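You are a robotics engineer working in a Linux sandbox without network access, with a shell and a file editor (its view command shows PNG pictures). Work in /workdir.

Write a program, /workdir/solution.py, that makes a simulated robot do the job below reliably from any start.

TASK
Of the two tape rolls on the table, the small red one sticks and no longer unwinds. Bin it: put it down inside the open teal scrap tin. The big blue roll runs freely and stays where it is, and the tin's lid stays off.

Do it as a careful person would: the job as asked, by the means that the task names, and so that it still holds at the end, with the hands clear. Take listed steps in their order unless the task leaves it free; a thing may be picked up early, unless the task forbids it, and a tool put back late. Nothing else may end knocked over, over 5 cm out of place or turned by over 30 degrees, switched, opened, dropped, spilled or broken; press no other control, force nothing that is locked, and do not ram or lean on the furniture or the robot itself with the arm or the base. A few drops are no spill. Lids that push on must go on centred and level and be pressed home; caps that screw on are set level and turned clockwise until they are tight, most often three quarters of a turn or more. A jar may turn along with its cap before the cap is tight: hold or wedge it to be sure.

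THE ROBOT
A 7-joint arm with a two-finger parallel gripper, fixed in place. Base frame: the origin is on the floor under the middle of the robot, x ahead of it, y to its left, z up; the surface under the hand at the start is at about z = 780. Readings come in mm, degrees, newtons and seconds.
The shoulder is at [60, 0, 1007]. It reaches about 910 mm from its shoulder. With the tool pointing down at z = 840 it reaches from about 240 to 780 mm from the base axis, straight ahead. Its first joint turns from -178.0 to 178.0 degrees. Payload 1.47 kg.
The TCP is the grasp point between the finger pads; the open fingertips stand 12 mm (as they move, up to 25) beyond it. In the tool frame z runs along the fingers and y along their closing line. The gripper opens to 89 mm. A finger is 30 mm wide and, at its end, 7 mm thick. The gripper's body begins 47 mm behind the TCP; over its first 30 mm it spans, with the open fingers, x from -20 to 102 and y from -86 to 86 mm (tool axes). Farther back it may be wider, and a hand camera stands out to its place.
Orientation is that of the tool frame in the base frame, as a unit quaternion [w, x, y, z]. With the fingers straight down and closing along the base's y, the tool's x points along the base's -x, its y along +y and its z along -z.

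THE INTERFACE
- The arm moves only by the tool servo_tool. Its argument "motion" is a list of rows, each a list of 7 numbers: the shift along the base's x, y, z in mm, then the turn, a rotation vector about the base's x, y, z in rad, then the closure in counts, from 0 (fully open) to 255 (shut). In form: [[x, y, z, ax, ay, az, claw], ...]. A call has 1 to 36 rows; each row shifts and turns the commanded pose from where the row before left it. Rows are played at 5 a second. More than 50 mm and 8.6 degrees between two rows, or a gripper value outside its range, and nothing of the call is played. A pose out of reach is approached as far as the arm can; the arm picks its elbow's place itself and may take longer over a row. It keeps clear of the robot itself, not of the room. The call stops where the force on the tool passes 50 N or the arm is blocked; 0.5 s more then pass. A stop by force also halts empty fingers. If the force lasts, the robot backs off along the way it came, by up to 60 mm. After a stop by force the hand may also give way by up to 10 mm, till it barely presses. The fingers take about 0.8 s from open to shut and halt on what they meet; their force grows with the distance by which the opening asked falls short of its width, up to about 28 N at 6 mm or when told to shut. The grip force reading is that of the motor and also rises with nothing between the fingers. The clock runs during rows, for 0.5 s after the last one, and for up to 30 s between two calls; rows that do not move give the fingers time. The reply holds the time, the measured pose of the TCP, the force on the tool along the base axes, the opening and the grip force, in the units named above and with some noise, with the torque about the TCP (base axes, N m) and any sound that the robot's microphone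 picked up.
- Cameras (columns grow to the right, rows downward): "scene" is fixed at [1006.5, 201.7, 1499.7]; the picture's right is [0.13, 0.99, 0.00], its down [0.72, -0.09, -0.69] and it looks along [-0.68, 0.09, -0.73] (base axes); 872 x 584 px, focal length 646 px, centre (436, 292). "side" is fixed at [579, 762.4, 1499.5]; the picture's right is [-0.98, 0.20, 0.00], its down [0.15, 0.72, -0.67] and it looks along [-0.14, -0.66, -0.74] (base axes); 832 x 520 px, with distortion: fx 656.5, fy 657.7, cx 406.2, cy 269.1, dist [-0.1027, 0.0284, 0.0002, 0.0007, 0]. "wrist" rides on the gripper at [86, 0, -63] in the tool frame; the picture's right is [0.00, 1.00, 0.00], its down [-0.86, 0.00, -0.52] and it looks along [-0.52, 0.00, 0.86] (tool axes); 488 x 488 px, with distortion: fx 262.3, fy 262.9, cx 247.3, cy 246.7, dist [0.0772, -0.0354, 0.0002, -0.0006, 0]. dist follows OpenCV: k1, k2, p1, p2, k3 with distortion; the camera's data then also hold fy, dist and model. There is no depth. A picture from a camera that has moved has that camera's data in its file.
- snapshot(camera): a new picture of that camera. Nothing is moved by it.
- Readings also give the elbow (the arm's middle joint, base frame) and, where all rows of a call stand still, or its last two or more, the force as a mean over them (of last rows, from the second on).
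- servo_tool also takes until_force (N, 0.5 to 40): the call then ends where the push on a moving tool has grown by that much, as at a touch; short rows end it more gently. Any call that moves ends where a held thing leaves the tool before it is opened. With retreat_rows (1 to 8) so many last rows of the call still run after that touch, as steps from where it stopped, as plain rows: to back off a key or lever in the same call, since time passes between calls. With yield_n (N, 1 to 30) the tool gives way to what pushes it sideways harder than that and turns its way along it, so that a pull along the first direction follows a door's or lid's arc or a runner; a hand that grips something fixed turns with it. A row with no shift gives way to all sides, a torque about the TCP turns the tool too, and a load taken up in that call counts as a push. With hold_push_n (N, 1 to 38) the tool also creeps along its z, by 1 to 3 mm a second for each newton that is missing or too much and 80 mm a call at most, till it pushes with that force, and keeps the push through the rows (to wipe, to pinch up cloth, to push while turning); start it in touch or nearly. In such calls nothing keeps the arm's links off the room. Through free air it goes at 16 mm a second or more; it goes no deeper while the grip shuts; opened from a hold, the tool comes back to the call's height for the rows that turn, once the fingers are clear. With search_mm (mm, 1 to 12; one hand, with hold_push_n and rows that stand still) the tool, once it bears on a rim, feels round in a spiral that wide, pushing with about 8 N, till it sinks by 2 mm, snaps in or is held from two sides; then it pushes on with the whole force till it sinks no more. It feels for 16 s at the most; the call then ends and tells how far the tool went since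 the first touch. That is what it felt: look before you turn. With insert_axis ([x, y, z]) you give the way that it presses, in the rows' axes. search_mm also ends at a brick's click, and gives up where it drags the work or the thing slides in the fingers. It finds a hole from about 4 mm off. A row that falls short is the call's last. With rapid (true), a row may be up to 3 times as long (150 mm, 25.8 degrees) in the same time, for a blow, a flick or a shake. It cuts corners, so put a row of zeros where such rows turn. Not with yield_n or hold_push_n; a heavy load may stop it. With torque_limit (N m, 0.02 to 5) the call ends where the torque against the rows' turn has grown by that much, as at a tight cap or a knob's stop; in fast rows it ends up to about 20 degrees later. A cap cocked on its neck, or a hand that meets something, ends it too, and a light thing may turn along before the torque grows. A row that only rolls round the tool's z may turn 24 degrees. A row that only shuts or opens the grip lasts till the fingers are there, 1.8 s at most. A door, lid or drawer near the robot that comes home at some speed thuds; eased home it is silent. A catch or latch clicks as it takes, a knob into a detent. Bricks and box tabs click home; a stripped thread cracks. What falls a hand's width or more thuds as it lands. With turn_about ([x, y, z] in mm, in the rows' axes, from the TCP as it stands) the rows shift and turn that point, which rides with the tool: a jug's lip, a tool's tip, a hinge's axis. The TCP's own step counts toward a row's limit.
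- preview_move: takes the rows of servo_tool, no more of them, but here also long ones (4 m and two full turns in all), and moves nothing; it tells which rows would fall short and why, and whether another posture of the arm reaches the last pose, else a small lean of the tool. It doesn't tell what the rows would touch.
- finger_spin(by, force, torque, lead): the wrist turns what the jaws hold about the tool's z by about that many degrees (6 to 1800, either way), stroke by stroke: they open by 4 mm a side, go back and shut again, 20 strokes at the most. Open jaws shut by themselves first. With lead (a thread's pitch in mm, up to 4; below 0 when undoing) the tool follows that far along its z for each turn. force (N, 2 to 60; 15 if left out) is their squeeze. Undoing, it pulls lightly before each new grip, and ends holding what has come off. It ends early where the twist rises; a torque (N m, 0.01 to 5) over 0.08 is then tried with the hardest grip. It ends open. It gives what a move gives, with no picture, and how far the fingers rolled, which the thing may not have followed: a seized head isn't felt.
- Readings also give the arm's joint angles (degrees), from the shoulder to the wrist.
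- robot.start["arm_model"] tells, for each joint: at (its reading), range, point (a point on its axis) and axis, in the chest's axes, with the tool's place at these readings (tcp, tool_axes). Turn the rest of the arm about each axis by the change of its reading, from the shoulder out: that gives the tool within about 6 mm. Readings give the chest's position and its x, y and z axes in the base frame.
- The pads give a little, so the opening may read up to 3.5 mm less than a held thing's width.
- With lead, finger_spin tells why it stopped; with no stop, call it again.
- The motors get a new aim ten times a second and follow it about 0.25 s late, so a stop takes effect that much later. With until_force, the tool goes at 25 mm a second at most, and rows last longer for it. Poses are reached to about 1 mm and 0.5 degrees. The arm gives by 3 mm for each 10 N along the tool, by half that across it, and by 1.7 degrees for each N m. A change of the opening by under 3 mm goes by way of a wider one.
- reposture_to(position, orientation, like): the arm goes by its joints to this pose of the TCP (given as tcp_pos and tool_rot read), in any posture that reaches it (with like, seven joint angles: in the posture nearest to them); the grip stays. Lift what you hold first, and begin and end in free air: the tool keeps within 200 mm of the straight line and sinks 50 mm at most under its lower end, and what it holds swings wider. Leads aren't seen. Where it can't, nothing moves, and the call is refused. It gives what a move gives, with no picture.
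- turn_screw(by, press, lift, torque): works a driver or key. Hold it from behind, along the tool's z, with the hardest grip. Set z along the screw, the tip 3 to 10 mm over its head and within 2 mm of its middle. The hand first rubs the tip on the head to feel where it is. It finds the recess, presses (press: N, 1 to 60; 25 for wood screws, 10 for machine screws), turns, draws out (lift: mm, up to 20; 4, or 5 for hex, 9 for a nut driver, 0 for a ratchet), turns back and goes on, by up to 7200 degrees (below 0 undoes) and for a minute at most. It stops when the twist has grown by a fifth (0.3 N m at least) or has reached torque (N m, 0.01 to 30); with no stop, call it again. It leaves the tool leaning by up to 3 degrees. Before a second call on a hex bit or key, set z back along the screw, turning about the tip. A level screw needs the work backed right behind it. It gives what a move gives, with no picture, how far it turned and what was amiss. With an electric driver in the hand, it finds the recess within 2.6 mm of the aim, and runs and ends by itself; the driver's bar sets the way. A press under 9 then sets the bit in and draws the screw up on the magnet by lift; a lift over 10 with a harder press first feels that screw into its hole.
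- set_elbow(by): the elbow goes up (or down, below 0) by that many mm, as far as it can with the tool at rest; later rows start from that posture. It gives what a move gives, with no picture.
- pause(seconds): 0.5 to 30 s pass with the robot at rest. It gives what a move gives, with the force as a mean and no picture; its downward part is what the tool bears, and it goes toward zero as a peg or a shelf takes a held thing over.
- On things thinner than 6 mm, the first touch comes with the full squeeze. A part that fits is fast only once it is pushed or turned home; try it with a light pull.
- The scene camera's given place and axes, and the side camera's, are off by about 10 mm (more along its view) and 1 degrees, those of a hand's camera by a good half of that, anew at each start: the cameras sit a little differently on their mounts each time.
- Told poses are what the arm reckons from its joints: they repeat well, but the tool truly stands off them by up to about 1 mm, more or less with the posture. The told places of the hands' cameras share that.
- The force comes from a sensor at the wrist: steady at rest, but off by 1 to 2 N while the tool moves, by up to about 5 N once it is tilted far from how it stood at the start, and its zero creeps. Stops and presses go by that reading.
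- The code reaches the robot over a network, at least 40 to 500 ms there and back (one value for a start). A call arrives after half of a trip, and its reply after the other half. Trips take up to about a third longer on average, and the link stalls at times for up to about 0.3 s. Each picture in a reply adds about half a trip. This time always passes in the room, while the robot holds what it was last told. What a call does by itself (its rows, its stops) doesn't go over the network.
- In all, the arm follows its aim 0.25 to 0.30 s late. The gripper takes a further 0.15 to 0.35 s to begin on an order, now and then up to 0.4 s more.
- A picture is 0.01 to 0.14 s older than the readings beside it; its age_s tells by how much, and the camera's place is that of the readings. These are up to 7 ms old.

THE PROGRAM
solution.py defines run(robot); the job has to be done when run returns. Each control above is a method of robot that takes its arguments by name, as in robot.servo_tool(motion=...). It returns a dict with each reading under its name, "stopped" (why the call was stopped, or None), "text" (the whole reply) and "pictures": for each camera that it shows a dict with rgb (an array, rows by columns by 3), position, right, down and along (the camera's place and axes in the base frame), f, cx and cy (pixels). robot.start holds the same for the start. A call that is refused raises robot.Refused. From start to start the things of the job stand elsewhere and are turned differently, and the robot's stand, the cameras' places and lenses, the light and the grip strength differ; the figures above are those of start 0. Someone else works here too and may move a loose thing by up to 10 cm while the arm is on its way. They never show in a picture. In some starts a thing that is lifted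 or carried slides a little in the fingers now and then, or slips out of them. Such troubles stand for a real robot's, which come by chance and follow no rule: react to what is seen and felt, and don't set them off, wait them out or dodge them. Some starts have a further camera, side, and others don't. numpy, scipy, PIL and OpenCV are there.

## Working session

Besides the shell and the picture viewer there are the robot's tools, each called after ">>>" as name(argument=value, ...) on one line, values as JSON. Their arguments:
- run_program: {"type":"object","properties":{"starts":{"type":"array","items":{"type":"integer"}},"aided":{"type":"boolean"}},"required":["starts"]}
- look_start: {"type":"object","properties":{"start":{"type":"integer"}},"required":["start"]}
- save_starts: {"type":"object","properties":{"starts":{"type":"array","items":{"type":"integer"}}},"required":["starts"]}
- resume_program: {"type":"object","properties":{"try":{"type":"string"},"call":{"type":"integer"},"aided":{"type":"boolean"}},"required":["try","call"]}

Start 0 reads:
time: 0.0
tcp_pos: [389.7, 365.2, 1084.6]
tool_rot: [0.0, 0.0, 1.0, 0.0]
contact_force: [0.0, 0.0, 0.0]
moment: [0.0, 0.0, 0.0]
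grip_width: 88.7
grasp_force: 0.0
joint angles: [47.9, 2.7, 0.0, 94.4, 0.0, 82.8, -132.1]
elbow: [104.0, 49.1, 1297.0]
chest position: [-0.0, -0.0, 1007.0]
chest axes: [[1.0, 0.0004, 0.0], [-0.0004, 1.0, 0.0], [0.0, 0.0, 1.0]]
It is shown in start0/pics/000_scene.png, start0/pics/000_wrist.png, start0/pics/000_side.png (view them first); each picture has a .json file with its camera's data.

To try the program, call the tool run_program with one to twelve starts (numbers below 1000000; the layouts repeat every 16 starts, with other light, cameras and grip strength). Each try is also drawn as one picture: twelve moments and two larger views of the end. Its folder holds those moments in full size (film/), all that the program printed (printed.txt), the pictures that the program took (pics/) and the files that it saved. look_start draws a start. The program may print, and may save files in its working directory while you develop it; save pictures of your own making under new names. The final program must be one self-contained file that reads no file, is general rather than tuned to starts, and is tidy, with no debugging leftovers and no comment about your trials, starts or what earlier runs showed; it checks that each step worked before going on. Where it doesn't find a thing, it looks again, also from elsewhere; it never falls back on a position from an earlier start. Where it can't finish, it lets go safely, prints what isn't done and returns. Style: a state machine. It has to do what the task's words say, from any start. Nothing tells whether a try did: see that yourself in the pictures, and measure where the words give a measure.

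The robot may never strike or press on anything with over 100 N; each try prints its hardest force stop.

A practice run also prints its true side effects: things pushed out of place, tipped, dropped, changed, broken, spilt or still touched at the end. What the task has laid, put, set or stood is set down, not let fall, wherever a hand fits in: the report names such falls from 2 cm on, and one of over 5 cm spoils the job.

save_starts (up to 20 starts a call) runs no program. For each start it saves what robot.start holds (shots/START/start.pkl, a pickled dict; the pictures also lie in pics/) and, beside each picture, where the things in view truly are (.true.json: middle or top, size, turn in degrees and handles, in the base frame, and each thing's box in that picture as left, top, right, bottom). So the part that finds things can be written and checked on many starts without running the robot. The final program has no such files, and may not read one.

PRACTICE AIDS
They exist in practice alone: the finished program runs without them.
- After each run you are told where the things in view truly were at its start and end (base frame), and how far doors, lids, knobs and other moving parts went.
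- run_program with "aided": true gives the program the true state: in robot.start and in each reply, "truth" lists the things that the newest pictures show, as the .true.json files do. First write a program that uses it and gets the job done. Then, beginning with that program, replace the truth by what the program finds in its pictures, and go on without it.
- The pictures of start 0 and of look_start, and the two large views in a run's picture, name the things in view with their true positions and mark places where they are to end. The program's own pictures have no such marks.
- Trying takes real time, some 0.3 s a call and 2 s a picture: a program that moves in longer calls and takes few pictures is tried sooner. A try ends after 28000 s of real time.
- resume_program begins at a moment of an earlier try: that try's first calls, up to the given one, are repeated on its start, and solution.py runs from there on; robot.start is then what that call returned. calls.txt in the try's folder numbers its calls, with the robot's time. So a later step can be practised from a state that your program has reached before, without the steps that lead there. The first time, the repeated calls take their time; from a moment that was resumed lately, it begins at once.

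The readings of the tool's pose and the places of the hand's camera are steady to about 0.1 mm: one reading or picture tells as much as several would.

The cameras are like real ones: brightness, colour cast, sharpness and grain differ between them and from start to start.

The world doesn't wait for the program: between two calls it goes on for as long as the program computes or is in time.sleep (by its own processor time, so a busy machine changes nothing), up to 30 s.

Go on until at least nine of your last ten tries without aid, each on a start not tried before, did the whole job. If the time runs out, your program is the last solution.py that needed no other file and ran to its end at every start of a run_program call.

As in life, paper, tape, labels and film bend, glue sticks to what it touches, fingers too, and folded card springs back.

```bash
cd /workdir; ls -laR . | head -50; cat start0/pics/*.json; nproc; python3 -c "import cv2, scipy, numpy; print(cv2.__version__, scipy.__version__, numpy.__version__)"
```

```text
.:
total 16
drwxr-xr-x  4 agent agent 4096 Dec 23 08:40 .
drwxr-xr-x 22 root  root  4096 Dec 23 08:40 ..
drwxr-xr-x  2 agent agent 4096 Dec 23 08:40 pics
drwxr-xr-x  3 agent agent 4096 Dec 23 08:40 start0

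./pics:
total 8
drwxr-xr-x 2 agent agent 4096 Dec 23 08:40 .
drwxr-xr-x 4 agent agent 4096 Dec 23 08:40 ..

./start0:
total 12
drwxr-xr-x 3 agent agent 4096 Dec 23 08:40 .
drwxr-xr-x 4 agent agent 4096 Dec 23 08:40 ..
drwxr-xr-x 2 agent agent 4096 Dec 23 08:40 pics

./start0/pics:
total 1360
drwxr-xr-x 2 agent agent   4096 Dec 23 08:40 .
drwxr-xr-x 3 agent agent   4096 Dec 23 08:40 ..
-rw-r--r-- 1 agent agent    194 Jan  1  1970 000_scene.json
-rw-r--r-- 1 agent agent 575002 Jan  1  1970 000_scene.png
-rw-r--r-- 1 agent agent    273 Jan  1  1970 000_side.json
-rw-r--r-- 1 agent agent 494042 Jan  1  1970 000_side.png
-rw-r--r-- 1 agent agent    267 Jan  1  1970 000_wrist.json
-rw-r--r-- 1 agent agent 295602 Jan  1  1970 000_wrist.png
{"position": [1006.5, 201.7, 1499.7], "right": [0.129, 0.9916, 0.0], "down": [0.7223, -0.094, -0.6852], "along": [-0.6795, 0.0884, -0.7284], "f": 645.5, "cx": 436.0, "cy": 292.0, "age_s": 0.071}{"position": [579.0, 762.4, 1499.5], "right": [-0.9792, 0.2027, 0.0], "down": [0.1498, 0.724, -0.6734], "along": [-0.1365, -0.6594, -0.7393], "f": 656.5, "cx": 406.2, "cy": 269.1, "fy": 657.7, "dist": [-0.1027, 0.0284, 0.0002, 0.0007, 0], "model": "radial", "age_s": 0.086}{"position": [303.7, 365.2, 1147.1], "right": [-0.0015, 1.0, -0.0], "down": [0.856, 0.0012, 0.5169], "along": [0.5169, 0.0007, -0.856], "f": 262.3, "cx": 247.3, "cy": 246.7, "fy": 262.9, "dist": [0.0772, -0.0354, 0.0002, -0.0006, 0], "model": "radial", "age_s": 0.04}2
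4.12.0 1.16.1 2.3.5
```

View /workdir/start0/pics/000_scene.png

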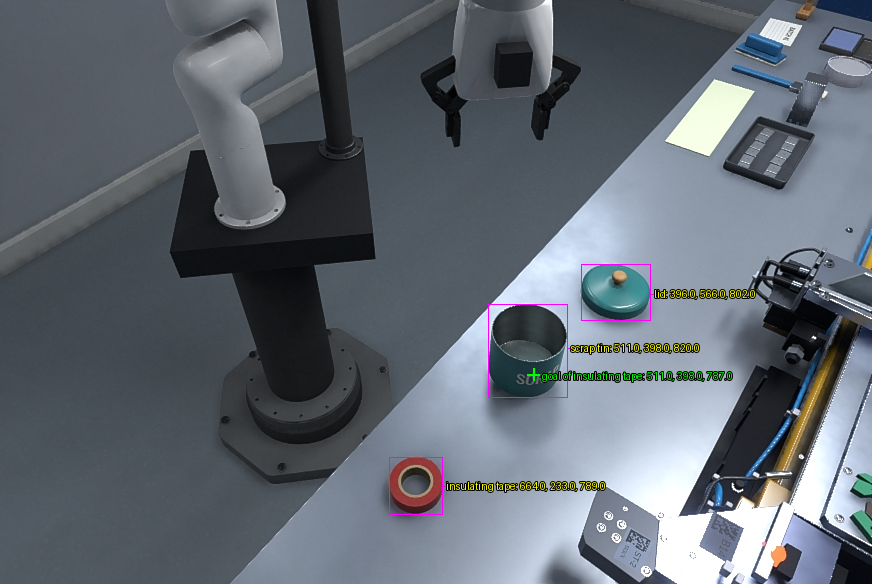

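View /workdir/start0/pics/000_wrist.png

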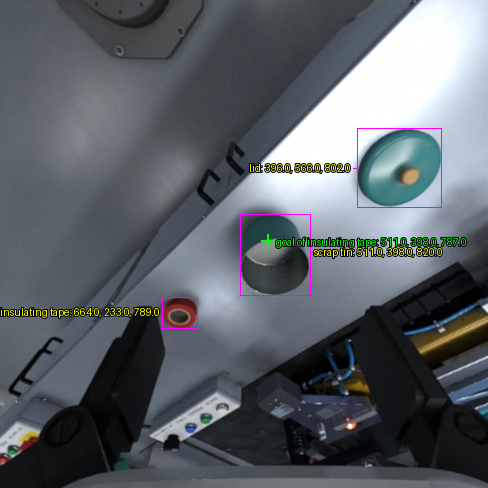

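View /workdir/start0/pics/000_side.png

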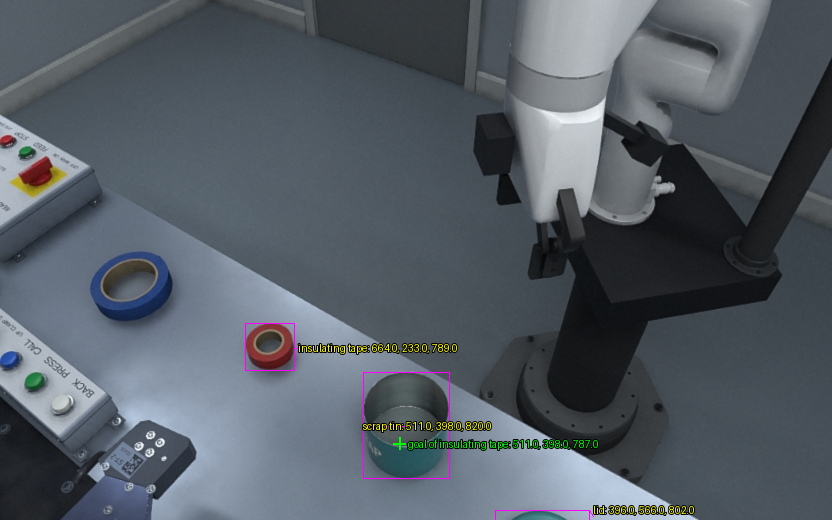

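>>> save_starts(starts=[0,1,2,3,4,5,6,7,8,9,10,11,12,13,14,15])

```text
shots/0: start.pkl, pics/000_scene.true.json, pics/000_wrist.true.json, pics/000_side.true.json
shots/1: start.pkl, pics/000_scene.true.json, pics/000_wrist.true.json, pics/000_side.true.json
shots/2: start.pkl, pics/000_scene.true.json, pics/000_wrist.true.json, pics/000_side.true.json
shots/3: start.pkl, pics/000_scene.true.json, pics/000_wrist.true.json, pics/000_side.true.json
shots/4: start.pkl, pics/000_scene.true.json, pics/000_wrist.true.json, pics/000_side.true.json
shots/5: start.pkl, pics/000_scene.true.json, pics/000_wrist.true.json, pics/000_side.true.json
shots/6: start.pkl, pics/000_scene.true.json, pics/000_wrist.true.json, pics/000_side.true.json
shots/7: start.pkl, pics/000_scene.true.json, pics/000_wrist.true.json, pics/000_side.true.json
shots/8: start.pkl, pics/000_scene.true.json, pics/000_wrist.true.json, pics/000_side.true.json
shots/9: start.pkl, pics/000_scene.true.json, pics/000_wrist.true.json, pics/000_side.true.json
shots/10: start.pkl, pics/000_scene.true.json, pics/000_wrist.true.json, pics/000_side.true.json
shots/11: start.pkl, pics/000_scene.true.json, pics/000_wrist.true.json, pics/000_side.true.json
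shots/12: start.pkl, pics/000_scene.true.json, pics/000_wrist.true.json, pics/000_side.true.json
shots/13: start.pkl, pics/000_scene.true.json, pics/000_wrist.true.json, pics/000_side.true.json
shots/14: start.pkl, pics/000_scene.true.json, pics/000_wrist.true.json, pics/000_side.true.json
shots/15: start.pkl, pics/000_scene.true.json, pics/000_wrist.true.json, pics/000_side.true.json
```

```bash
cd /workdir; ls shots/0 shots/0/pics; cat shots/0/pics/*.true.json; echo; python3 -c "
import pickle
d=pickle.load(open('shots/0/start.pkl','rb'))
for k,v in d.items():
    if k=='pictures':
        for c,p in v.items(): print(c,{a:(b if a!='rgb' else b.shape) for a,b in p.items()})
    else: print(k,repr(v))
"
python3 - <<'E'
import pickle,json,glob
for s in range(16):
    d=pickle.load(open(f'/workdir/shots/{s}/start.pkl','rb'))
    print(s,d['tcp_pos'],d['tool_rot'],list(d['pictures']), d.get('joint angles'),d['pictures']['scene']['position'])
    seen={}
    for f in glob.glob(f'/workdir/shots/{s}/pics/*.true.json'):
        t=json.load(open(f))
        print('   ',f[-16:],t)
    if s>1: break
E
```

```text
shots/0:
pics
start.pkl

shots/0/pics:
000_scene.json
000_scene.png
000_scene.true.json
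000_side.json
000_side.png
000_side.true.json
000_wrist.json
000_wrist.png
000_wrist.true.json
{"time_s": 0.0, "things": [{"name": "insulating tape", "centre": [664.0, 233.0, 789.0], "size": [62.0, 62.0, 19.0], "yaw": -130.0, "tilt": 0, "foot_top_z": [780.0, 799.0], "box": [389, 457, 442, 514]}, {"name": "scrap tin", "centre": [511.0, 398.0, 820.0], "size": [96.0, 96.0, 80.0], "yaw": 98.0, "tilt": 0, "foot_top_z": [780.0, 860.0], "box": [488, 304, 567, 397]}, {"name": "lid", "centre": [396.0, 566.0, 802.0], "size": [101.0, 101.0, 44.0], "yaw": -45.0, "tilt": 0, "foot_top_z": [780.0, 824.0], "handles": [[396.0, 566.0, 819.0]], "box": [581, 264, 650, 320]}]}{"time_s": 0.0, "things": [{"name": "insulating tape", "centre": [664.0, 233.0, 789.0], "size": [62.0, 62.0, 19.0], "yaw": -130.0, "tilt": 0, "foot_top_z": [780.0, 799.0], "box": [245, 323, 294, 370]}, {"name": "scrap tin", "centre": [511.0, 398.0, 820.0], "size": [96.0, 96.0, 80.0], "yaw": 98.0, "tilt": 0, "foot_top_z": [780.0, 860.0], "box": [363, 372, 449, 478]}, {"name": "lid", "centre": [396.0, 566.0, 802.0], "size": [101.0, 101.0, 44.0], "yaw": -45.0, "tilt": 0, "foot_top_z": [780.0, 824.0], "handles": [[396.0, 566.0, 819.0]], "box": [495, 510, 589, 551]}]}{"time_s": 0.0, "things": [{"name": "insulating tape", "centre": [664.0, 233.0, 789.0], "size": [62.0, 62.0, 19.0], "yaw": -130.0, "tilt": 0, "foot_top_z": [780.0, 799.0], "box": [162, 297, 197, 328]}, {"name": "scrap tin", "centre": [511.0, 398.0, 820.0], "size": [96.0, 96.0, 80.0], "yaw": 98.0, "tilt": 0, "foot_top_z": [780.0, 860.0], "box": [240, 214, 310, 295]}, {"name": "lid", "centre": [396.0, 566.0, 802.0], "size": [101.0, 101.0, 44.0], "yaw": -45.0, "tilt": 0, "foot_top_z": [780.0, 824.0], "handles": [[396.0, 566.0, 819.0]], "box": [357, 128, 441, 207]}]}
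stopped None
text 'time: 0.0\ntcp_pos: [389.7, 365.2, 1084.6]\ntool_rot: [0.0, 0.0, 1.0, 0.0]\ncontact_force: [0.0, 0.0, 0.0]\nmoment: [0.0, 0.0, 0.0]\ngrip_width: 88.7\ngrasp_force: 0.0\njoint angles: [47.9, 2.7, 0.0, 94.4, 0.0, 82.8, -132.1]\nelbow: [104.0, 49.1, 1297.0]\nchest position: [-0.0, -0.0, 1007.0]\nchest axes: [[1.0, 0.0004, 0.0], [-0.0004, 1.0, 0.0], [0.0, 0.0, 1.0]]'
time 0.0
tcp_pos [389.7, 365.2, 1084.6]
tool_rot [0.0, 0.0, 1.0, 0.0]
contact_force [0.0, 0.0, 0.0]
moment [0.0, 0.0, 0.0]
grip_width 88.7
grasp_force 0.0
joint angles [47.9, 2.7, 0.0, 94.4, 0.0, 82.8, -132.1]
elbow [104.0, 49.1, 1297.0]
chest position [-0.0, -0.0, 1007.0]
chest axes [[1.0, 0.0004, 0.0], [-0.0004, 1.0, 0.0], [0.0, 0.0, 1.0]]
scene {'position': array([1006.5,  201.7, 1499.7]), 'right': array([0.129 , 0.9916, 0.    ]), 'down': array([ 0.7223, -0.094 , -0.6852]), 'along': array([-0.6795,  0.0884, -0.7284]), 'f': 645.5, 'cx': 436.0, 'cy': 292.0, 'age_s': 0.071, 'rgb': (584, 872, 3)}
wrist {'position': array([ 303.7,  365.2, 1147.1]), 'right': array([-0.0015,  1.    , -0.    ]), 'down': array([0.856 , 0.0012, 0.5169]), 'along': array([ 5.169e-01,  7.000e-04, -8.560e-01]), 'f': 262.3, 'cx': 247.3, 'cy': 246.7, 'fy': 262.9, 'dist': array([ 0.0772, -0.0354,  0.0002, -0.0006,  0.    ]), 'model': 'radial', 'age_s': 0.04, 'rgb': (488, 488, 3)}
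side {'position': array([ 579. ,  762.4, 1499.5]), 'right': array([-0.9792,  0.2027,  0.    ]), 'down': array([ 0.1498,  0.724 , -0.6734]), 'along': array([-0.1365, -0.6594, -0.7393]), 'f': 656.5, 'cx': 406.2, 'cy': 269.1, 'fy': 657.7, 'dist': array([-0.1027,  0.0284,  0.0002,  0.0007,  0.    ]), 'model': 'radial', 'age_s': 0.086, 'rgb': (520, 832, 3)}
arm_model {'at': [47.93, 2.74, -0.02, 94.43, -0.03, 82.8, -132.1], 'range': [[-175.0, 175.0], [-116.0, 118.0], [-175.0, 175.0], [-3.0, 181.0], [-175.0, 175.0], [-95.0, 178.0], [-175.0, 175.0]], 'point': [[60.0, 0.0, 0.0], [60.0, 0.0, 0.0], [69.4, 10.4, 292.7], [104.5, 49.3, 290.2], [338.8, 308.7, 324.3], [338.8, 308.7, 324.3], [389.8, 365.1, 227.4]], 'axis': [[0.0, 0.0, 1.0], [-0.7424, 0.67, 0.0], [0.032, 0.0354, 0.9989], [-0.7421, 0.6702, 0.0], [0.665, 0.7364, -0.1248], [-0.7422, 0.6702, -0.0005], [0.0007, 0.0001, -1.0]], 'slides': [False, False, False, False, False, False, False], 'tcp': [389.9, 365.1, 77.6], 'tool_axes': [[-1.0, -0.0004, -0.0007], [-0.0004, 1.0, 0.0001], [0.0007, 0.0001, -1.0]]}
0 [389.7, 365.2, 1084.6] [0.0, 0.0, 1.0, 0.0] ['scene', 'wrist', 'side'] [47.9, 2.7, 0.0, 94.4, 0.0, 82.8, -132.1] [1006.5  201.7 1499.7]
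    _wrist.true.json {'time_s': 0.0, 'things': [{'name': 'insulating tape', 'centre': [664.0, 233.0, 789.0], 'size': [62.0, 62.0, 19.0], 'yaw': -130.0, 'tilt': 0, 'foot_top_z': [780.0, 799.0], 'box': [162, 297, 197, 328]}, {'name': 'scrap tin', 'centre': [511.0, 398.0, 820.0], 'size': [96.0, 96.0, 80.0], 'yaw': 98.0, 'tilt': 0, 'foot_top_z': [780.0, 860.0], 'box': [240, 214, 310, 295]}, {'name': 'lid', 'centre': [396.0, 566.0, 802.0], 'size': [101.0, 101.0, 44.0], 'yaw': -45.0, 'tilt': 0, 'foot_top_z': [780.0, 824.0], 'handles': [[396.0, 566.0, 819.0]], 'box': [357, 128, 441, 207]}]}
    0_side.true.json {'time_s': 0.0, 'things': [{'name': 'insulating tape', 'centre': [664.0, 233.0, 789.0], 'size': [62.0, 62.0, 19.0], 'yaw': -130.0, 'tilt': 0, 'foot_top_z': [780.0, 799.0], 'box': [245, 323, 294, 370]}, {'name': 'scrap tin', 'centre': [511.0, 398.0, 820.0], 'size': [96.0, 96.0, 80.0], 'yaw': 98.0, 'tilt': 0, 'foot_top_z': [780.0, 860.0], 'box': [363, 372, 449, 478]}, {'name': 'lid', 'centre': [396.0, 566.0, 802.0], 'size': [101.0, 101.0, 44.0], 'yaw': -45.0, 'tilt': 0, 'foot_top_z': [780.0, 824.0], 'handles': [[396.0, 566.0, 819.0]], 'box': [495, 510, 589, 551]}]}
    _scene.true.json {'time_s': 0.0, 'things': [{'name': 'insulating tape', 'centre': [664.0, 233.0, 789.0], 'size': [62.0, 62.0, 19.0], 'yaw': -130.0, 'tilt': 0, 'foot_top_z': [780.0, 799.0], 'box': [389, 457, 442, 514]}, {'name': 'scrap tin', 'centre': [511.0, 398.0, 820.0], 'size': [96.0, 96.0, 80.0], 'yaw': 98.0, 'tilt': 0, 'foot_top_z': [780.0, 860.0], 'box': [488, 304, 567, 397]}, {'name': 'lid', 'centre': [396.0, 566.0, 802.0], 'size': [101.0, 101.0, 44.0], 'yaw': -45.0, 'tilt': 0, 'foot_top_z': [780.0, 824.0], 'handles': [[396.0, 566.0, 819.0]], 'box': [581, 264, 650, 320]}]}
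1 [421.0, 1.0, 1099.9] [0.0, -0.002, 1.0, 0.0] ['scene', 'wrist', 'side'] [-79.2, -47.1, 49.5, 114.4, 34.3, 98.7, 145.1] [ 116.7  466.8 1596.6]
    _wrist.true.json {'time_s': 0.0, 'things': [{'name': 'insulating tape', 'centre': [722.0, 339.0, 789.0], 'size': [62.0, 62.0, 19.0], 'yaw': -160.0, 'tilt': 0, 'foot_top_z': [780.0, 799.0], 'box': [407, 307, 450, 339]}, {'name': 'scrap tin', 'centre': [695.0, 503.0, 820.0], 'size': [96.0, 96.0, 80.0], 'yaw': -52.0, 'tilt': 0, 'foot_top_z': [780.0, 860.0], 'box': [492, 308, 496, 326]}]}
    0_side.true.json {'time_s': 0.0, 'things': [{'name': 'insulating tape', 'centre': [722.0, 339.0, 789.0], 'size': [62.0, 62.0, 19.0], 'yaw': -160.0, 'tilt': 0, 'foot_top_z': [780.0, 799.0], 'box': [373, 381, 414, 424]}, {'name': 'scrap tin', 'centre': [695.0, 503.0, 820.0], 'size': [96.0, 96.0, 80.0], 'yaw': -52.0, 'tilt': 0, 'foot_top_z': [780.0, 860.0], 'box': [467, 375, 541, 456]}]}
    _scene.true.json {'time_s': 0.0, 'things': [{'name': 'insulating tape', 'centre': [722.0, 339.0, 789.0], 'size': [62.0, 62.0, 19.0], 'yaw': -160.0, 'tilt': 0, 'foot_top_z': [780.0, 799.0], 'box': [309, 319, 360, 368]}, {'name': 'scrap tin', 'centre': [695.0, 503.0, 820.0], 'size': [96.0, 96.0, 80.0], 'yaw': -52.0, 'tilt': 0, 'foot_top_z': [780.0, 860.0], 'box': [155, 340, 255, 447]}]}
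2 [388.2, 53.2, 1081.9] [-0.001, 0.0, 1.0, 0.0] ['scene', 'wrist', 'side'] [76.2, -46.1, -43.2, 122.5, -29.6, 94.0, -139.2] [ 771.7 -169.5 1536.9]
    _wrist.true.json {'time_s': 0.0, 'things': [{'name': 'insulating tape', 'centre': [683.0, 316.0, 789.0], 'size': [62.0, 62.0, 19.0], 'yaw': 42.0, 'tilt': 0, 'foot_top_z': [780.0, 799.0], 'box': [367, 307, 403, 335]}, {'name': 'scrap tin', 'centre': [480.0, 339.0, 820.0], 'size': [96.0, 96.0, 80.0], 'yaw': -38.0, 'tilt': 0, 'foot_top_z': [780.0, 860.0], 'box': [399, 193, 496, 282]}]}
    0_side.true.json {'time_s': 0.0, 'things': [{'name': 'insulating tape', 'centre': [683.0, 316.0, 789.0], 'size': [62.0, 62.0, 19.0], 'yaw': 42.0, 'tilt': 0, 'foot_top_z': [780.0, 799.0], 'box': [246, 264, 289, 304]}, {'name': 'scrap tin', 'centre': [480.0, 339.0, 820.0], 'size': [96.0, 96.0, 80.0], 'yaw': -38.0, 'tilt': 0, 'foot_top_z': [780.0, 860.0], 'box': [286, 324, 365, 419]}]}
    _scene.true.json {'time_s': 0.0, 'things': [{'name': 'insulating tape', 'centre': [683.0, 316.0, 789.0], 'size': [62.0, 62.0, 19.0], 'yaw': 42.0, 'tilt': 0, 'foot_top_z': [780.0, 799.0], 'box': [581, 441, 643, 502]}, {'name': 'scrap tin', 'centre': [480.0, 339.0, 820.0], 'size': [96.0, 96.0, 80.0], 'yaw': -38.0, 'tilt': 0, 'foot_top_z': [780.0, 860.0], 'box': [421, 301, 508, 409]}]}
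```

```bash
cd /workdir; python3 - <<'E'
import pickle,json,glob,cv2,numpy as np
for s in range(16):
    d=pickle.load(open(f'/workdir/shots/{s}/start.pkl','rb'))
    print(s,d['tcp_pos'],d['tool_rot'],list(d['pictures']), d.get('joint angles'),d['pictures']['scene']['position'], d['chest position'])
    seen={}
    for f in sorted(glob.glob(f'/workdir/shots/{s}/pics/*.true.json')):
        t=json.load(open(f))
        for th in t['things']:
            seen.setdefault(th['name'],[th['centre'],th['size'],th['foot_top_z'],th['tilt']]).append(f.split('_')[-1][:-10])
    for k,v in seen.items(): print('    ',k,v)
for g in range(4):
    rows=[]
    for s in range(g*4,g*4+4):
        d=pickle.load(open(f'/workdir/shots/{s}/start.pkl','rb'))
        ims=[]
        for c in ['scene','side','wrist']:
            im=d['pictures'][c]['rgb'] if c in d['pictures'] else np.zeros((520,832,3),np.uint8)
            w={'scene':640,'side':640,'wrist':420}[c]
            ims.append(cv2.resize(im,(w,420),interpolation=cv2.INTER_AREA))
        rows.append(np.hstack(ims))
    cv2.imwrite(f'/tmp/m{g}.png',np.vstack(rows)[:,:,::-1])
E
```

```text
0 [389.7, 365.2, 1084.6] [0.0, 0.0, 1.0, 0.0] ['scene', 'wrist', 'side'] [47.9, 2.7, 0.0, 94.4, 0.0, 82.8, -132.1] [1006.5  201.7 1499.7] [-0.0, -0.0, 1007.0]
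     insulating tape [[664.0, 233.0, 789.0], [62.0, 62.0, 19.0], [780.0, 799.0], 0, 'scene', 'side', 'wrist']
     scrap tin [[511.0, 398.0, 820.0], [96.0, 96.0, 80.0], [780.0, 860.0], 0, 'scene', 'side', 'wrist']
     lid [[396.0, 566.0, 802.0], [101.0, 101.0, 44.0], [780.0, 824.0], 0, 'scene', 'side', 'wrist']
1 [421.0, 1.0, 1099.9] [0.0, -0.002, 1.0, 0.0] ['scene', 'wrist', 'side'] [-79.2, -47.1, 49.5, 114.4, 34.3, 98.7, 145.1] [ 116.7  466.8 1596.6] [-0.0, 0.1, 1007.1]
     insulating tape [[722.0, 339.0, 789.0], [62.0, 62.0, 19.0], [780.0, 799.0], 0, 'scene', 'side', 'wrist']
     scrap tin [[695.0, 503.0, 820.0], [96.0, 96.0, 80.0], [780.0, 860.0], 0, 'scene', 'side', 'wrist']
2 [388.2, 53.2, 1081.9] [-0.001, 0.0, 1.0, 0.0] ['scene', 'wrist', 'side'] [76.2, -46.1, -43.2, 122.5, -29.6, 94.0, -139.2] [ 771.7 -169.5 1536.9] [-0.0, 0.0, 1006.9]
     insulating tape [[683.0, 316.0, 789.0], [62.0, 62.0, 19.0], [780.0, 799.0], 0, 'scene', 'side', 'wrist']
     scrap tin [[480.0, 339.0, 820.0], [96.0, 96.0, 80.0], [780.0, 860.0], 0, 'scene', 'side', 'wrist']
3 [268.9, 419.3, 1167.1] [0.0, 0.0, 1.0, 0.0] ['scene', 'wrist', 'side'] [61.3, 1.6, 2.3, 81.9, -0.1, 96.5, -116.5] [ 681.1 -547.  1742.9] [0.2, -0.1, 1006.9]
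     insulating tape [[626.0, 317.0, 791.0], [62.0, 62.0, 19.0], [779.0, 804.0], 4, 'scene', 'side', 'wrist']
     scrap tin [[393.0, 226.0, 820.0], [96.0, 96.0, 80.0], [780.0, 860.0], 0, 'scene', 'side', 'wrist']
     lid [[184.0, 566.0, 802.0], [101.0, 101.0, 44.0], [780.0, 824.0], 0, 'scene', 'side', 'wrist']
4 [313.0, 297.8, 1155.7] [-0.001, 0.002, 1.0, 0.0] ['scene', 'wrist', 'side'] [49.2, -14.4, 0.3, 100.8, 0.1, 93.6, -130.3] [ 592.9 -287.1 1506. ] [0.0, 0.1, 1007.0]
     insulating tape [[724.0, 156.0, 789.0], [62.0, 62.0, 19.0], [780.0, 799.0], 0, 'scene', 'side', 'wrist']
     scrap tin [[616.0, 429.0, 820.0], [96.0, 96.0, 80.0], [780.0, 860.0], 0, 'scene', 'side', 'wrist']
5 [289.4, 386.1, 1147.7] [0.0, 0.0, 1.0, 0.0] ['scene', 'wrist', 'side'] [58.2, -3.6, 1.0, 91.2, 0.1, 92.4, -120.8] [ 938.8  578.7 1504.8] [-0.1, -0.0, 1007.1]
     insulating tape [[633.0, 385.0, 789.0], [62.0, 62.0, 19.0], [780.0, 799.0], 0, 'scene', 'side', 'wrist']
     scrap tin [[478.0, 335.0, 820.0], [96.0, 96.0, 80.0], [780.0, 860.0], 0, 'scene', 'side', 'wrist']
     lid [[431.0, 531.0, 802.0], [101.0, 101.0, 44.0], [780.0, 824.0], 0, 'scene', 'side', 'wrist']
6 [180.3, 307.9, 1112.6] [0.0, -0.001, 1.0, 0.0] ['scene', 'wrist', 'side'] [67.8, -27.7, 0.6, 119.2, 0.3, 88.5, -111.7] [ 517.9 -307.4 1505.9] [0.1, 0.0, 1007.0]
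     insulating tape [[723.0, 279.0, 789.0], [62.0, 62.0, 19.0], [780.0, 799.0], 0, 'scene', 'side', 'wrist']
     scrap tin [[584.0, 355.0, 820.0], [96.0, 96.0, 80.0], [780.0, 860.0], 0, 'scene', 'side', 'wrist']
7 [380.7, 91.7, 1071.2] [0.0, -0.001, 1.0, -0.001] ['scene', 'wrist', 'side'] [68.0, -38.2, -36.8, 125.2, -21.8, 87.2, -141.3] [ 881.1 -157.7 1561.8] [-0.2, 0.0, 1006.9]
     insulating tape [[727.0, 368.0, 789.0], [62.0, 62.0, 19.0], [780.0, 799.0], 0, 'scene', 'side', 'wrist']
     scrap tin [[615.0, 184.0, 820.0], [96.0, 96.0, 80.0], [780.0, 860.0], 0, 'scene', 'side', 'wrist']
8 [151.2, 460.8, 1113.5] [0.0, 0.0, 1.0, 0.0] ['scene', 'wrist', 'side'] [78.5, -1.0, 0.3, 94.0, 0.0, 87.0, -101.2] [ 983.2 1105.9 1661.9] [-0.1, -0.1, 1006.9]
     insulating tape [[294.0, 692.0, 789.0], [62.0, 62.0, 19.0], [780.0, 799.0], 0, 'scene', 'side', 'wrist']
     scrap tin [[342.0, 817.0, 820.0], [96.0, 96.0, 80.0], [780.0, 860.0], 0, 'scene', 'side', 'wrist']
9 [359.7, 61.9, 1087.0] [0.0, 0.0, 1.0, -0.002] ['scene', 'wrist', 'side'] [75.2, -49.3, -38.6, 125.3, -28.5, 96.4, -135.6] [ 891.2    4.8 1622.3] [-0.1, 0.0, 1007.0]
     insulating tape [[693.0, 526.0, 789.0], [62.0, 62.0, 19.0], [780.0, 799.0], 0, 'scene', 'side', 'wrist']
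     scrap tin [[626.0, 400.0, 820.0], [96.0, 96.0, 80.0], [780.0, 860.0], 0, 'scene', 'side', 'wrist']
10 [359.7, 245.2, 1176.6] [0.001, 0.0, 1.0, 0.001] ['scene', 'wrist', 'side'] [41.1, -14.0, -1.5, 96.9, -0.4, 96.9, -140.4] [1120.6  246.6 1370.5] [-0.1, 0.1, 1007.0]
     insulating tape [[633.0, 297.0, 789.0], [62.0, 62.0, 19.0], [780.0, 799.0], 0, 'scene', 'side', 'wrist']
     scrap tin [[591.0, 470.0, 820.0], [96.0, 96.0, 80.0], [780.0, 860.0], 0, 'scene', 'side', 'wrist']
11 [377.9, 102.8, 1177.9] [0.0, 0.0, 1.0, 0.0] ['scene', 'wrist', 'side'] [82.9, -36.2, -39.1, 103.5, -22.7, 105.0, -136.5] [ 581.9 -316.8 1482.8] [-0.0, -0.1, 1007.0]
     insulating tape [[534.0, 264.0, 789.0], [62.0, 62.0, 19.0], [780.0, 799.0], 0, 'scene', 'side', 'wrist']
     scrap tin [[752.0, 323.0, 820.0], [96.0, 96.0, 80.0], [780.0, 860.0], 0, 'scene', 'side', 'wrist']
12 [461.5, -40.9, 1155.8] [0.0, 0.001, 1.0, 0.0] ['scene', 'wrist', 'side'] [100.1, -54.7, -53.2, 93.9, -47.0, 116.6, -143.1] [ -16.3  572.3 1530.5] [0.2, -0.1, 1007.0]
     insulating tape [[568.0, 378.0, 789.0], [62.0, 62.0, 19.0], [780.0, 799.0], 0, 'scene', 'side', 'wrist']
     scrap tin [[458.0, 494.0, 820.0], [96.0, 96.0, 80.0], [780.0, 860.0], 0, 'scene', 'side', 'wrist']
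     masking tape [[649.0, 86.0, 792.0], [112.0, 112.0, 25.0], [780.0, 805.0], 0, 'scene', 'side', 'wrist']
13 [423.4, -180.7, 1175.3] [0.0, 0.0, 1.0, -0.001] ['scene', 'wrist', 'side'] [-45.4, -10.9, 16.1, 93.7, 3.0, 96.8, 150.8] [ 130.8 -553.2 1601.7] [-0.0, 0.2, 1007.0]
     insulating tape [[489.0, -496.0, 789.0], [62.0, 62.0, 19.0], [780.0, 799.0], 0, 'scene', 'side', 'wrist']
     scrap tin [[603.0, -281.0, 820.0], [96.0, 96.0, 80.0], [780.0, 860.0], 0, 'scene', 'side', 'wrist']
14 [181.1, 354.7, 1115.9] [0.0, 0.0, 1.0, -0.001] ['scene', 'wrist', 'side'] [70.3, -19.1, 0.7, 111.7, 0.2, 87.5, -109.0] [1119.7  383.  1534.2] [0.1, 0.0, 1006.8]
     insulating tape [[658.0, 232.0, 789.0], [62.0, 62.0, 19.0], [780.0, 799.0], 0, 'scene', 'side', 'wrist']
     scrap tin [[650.0, 541.0, 820.0], [96.0, 96.0, 80.0], [780.0, 860.0], 0, 'scene', 'side', 'wrist']
     lid [[360.0, 601.0, 802.0], [101.0, 101.0, 44.0], [780.0, 824.0], 0, 'scene', 'side', 'wrist']
15 [458.8, -60.7, 1178.6] [0.0, 0.0, 1.0, 0.001] ['scene', 'wrist', 'side'] [100.4, -53.3, -52.6, 88.4, -47.4, 120.2, -146.3] [1041.1  146.5 1610.5] [-0.1, 0.0, 1007.0]
     insulating tape [[802.0, 174.0, 789.0], [62.0, 62.0, 19.0], [780.0, 799.0], 0, 'scene', 'side', 'wrist']
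     scrap tin [[687.0, 335.0, 820.0], [96.0, 96.0, 80.0], [780.0, 860.0], 0, 'scene', 'side', 'wrist']
```

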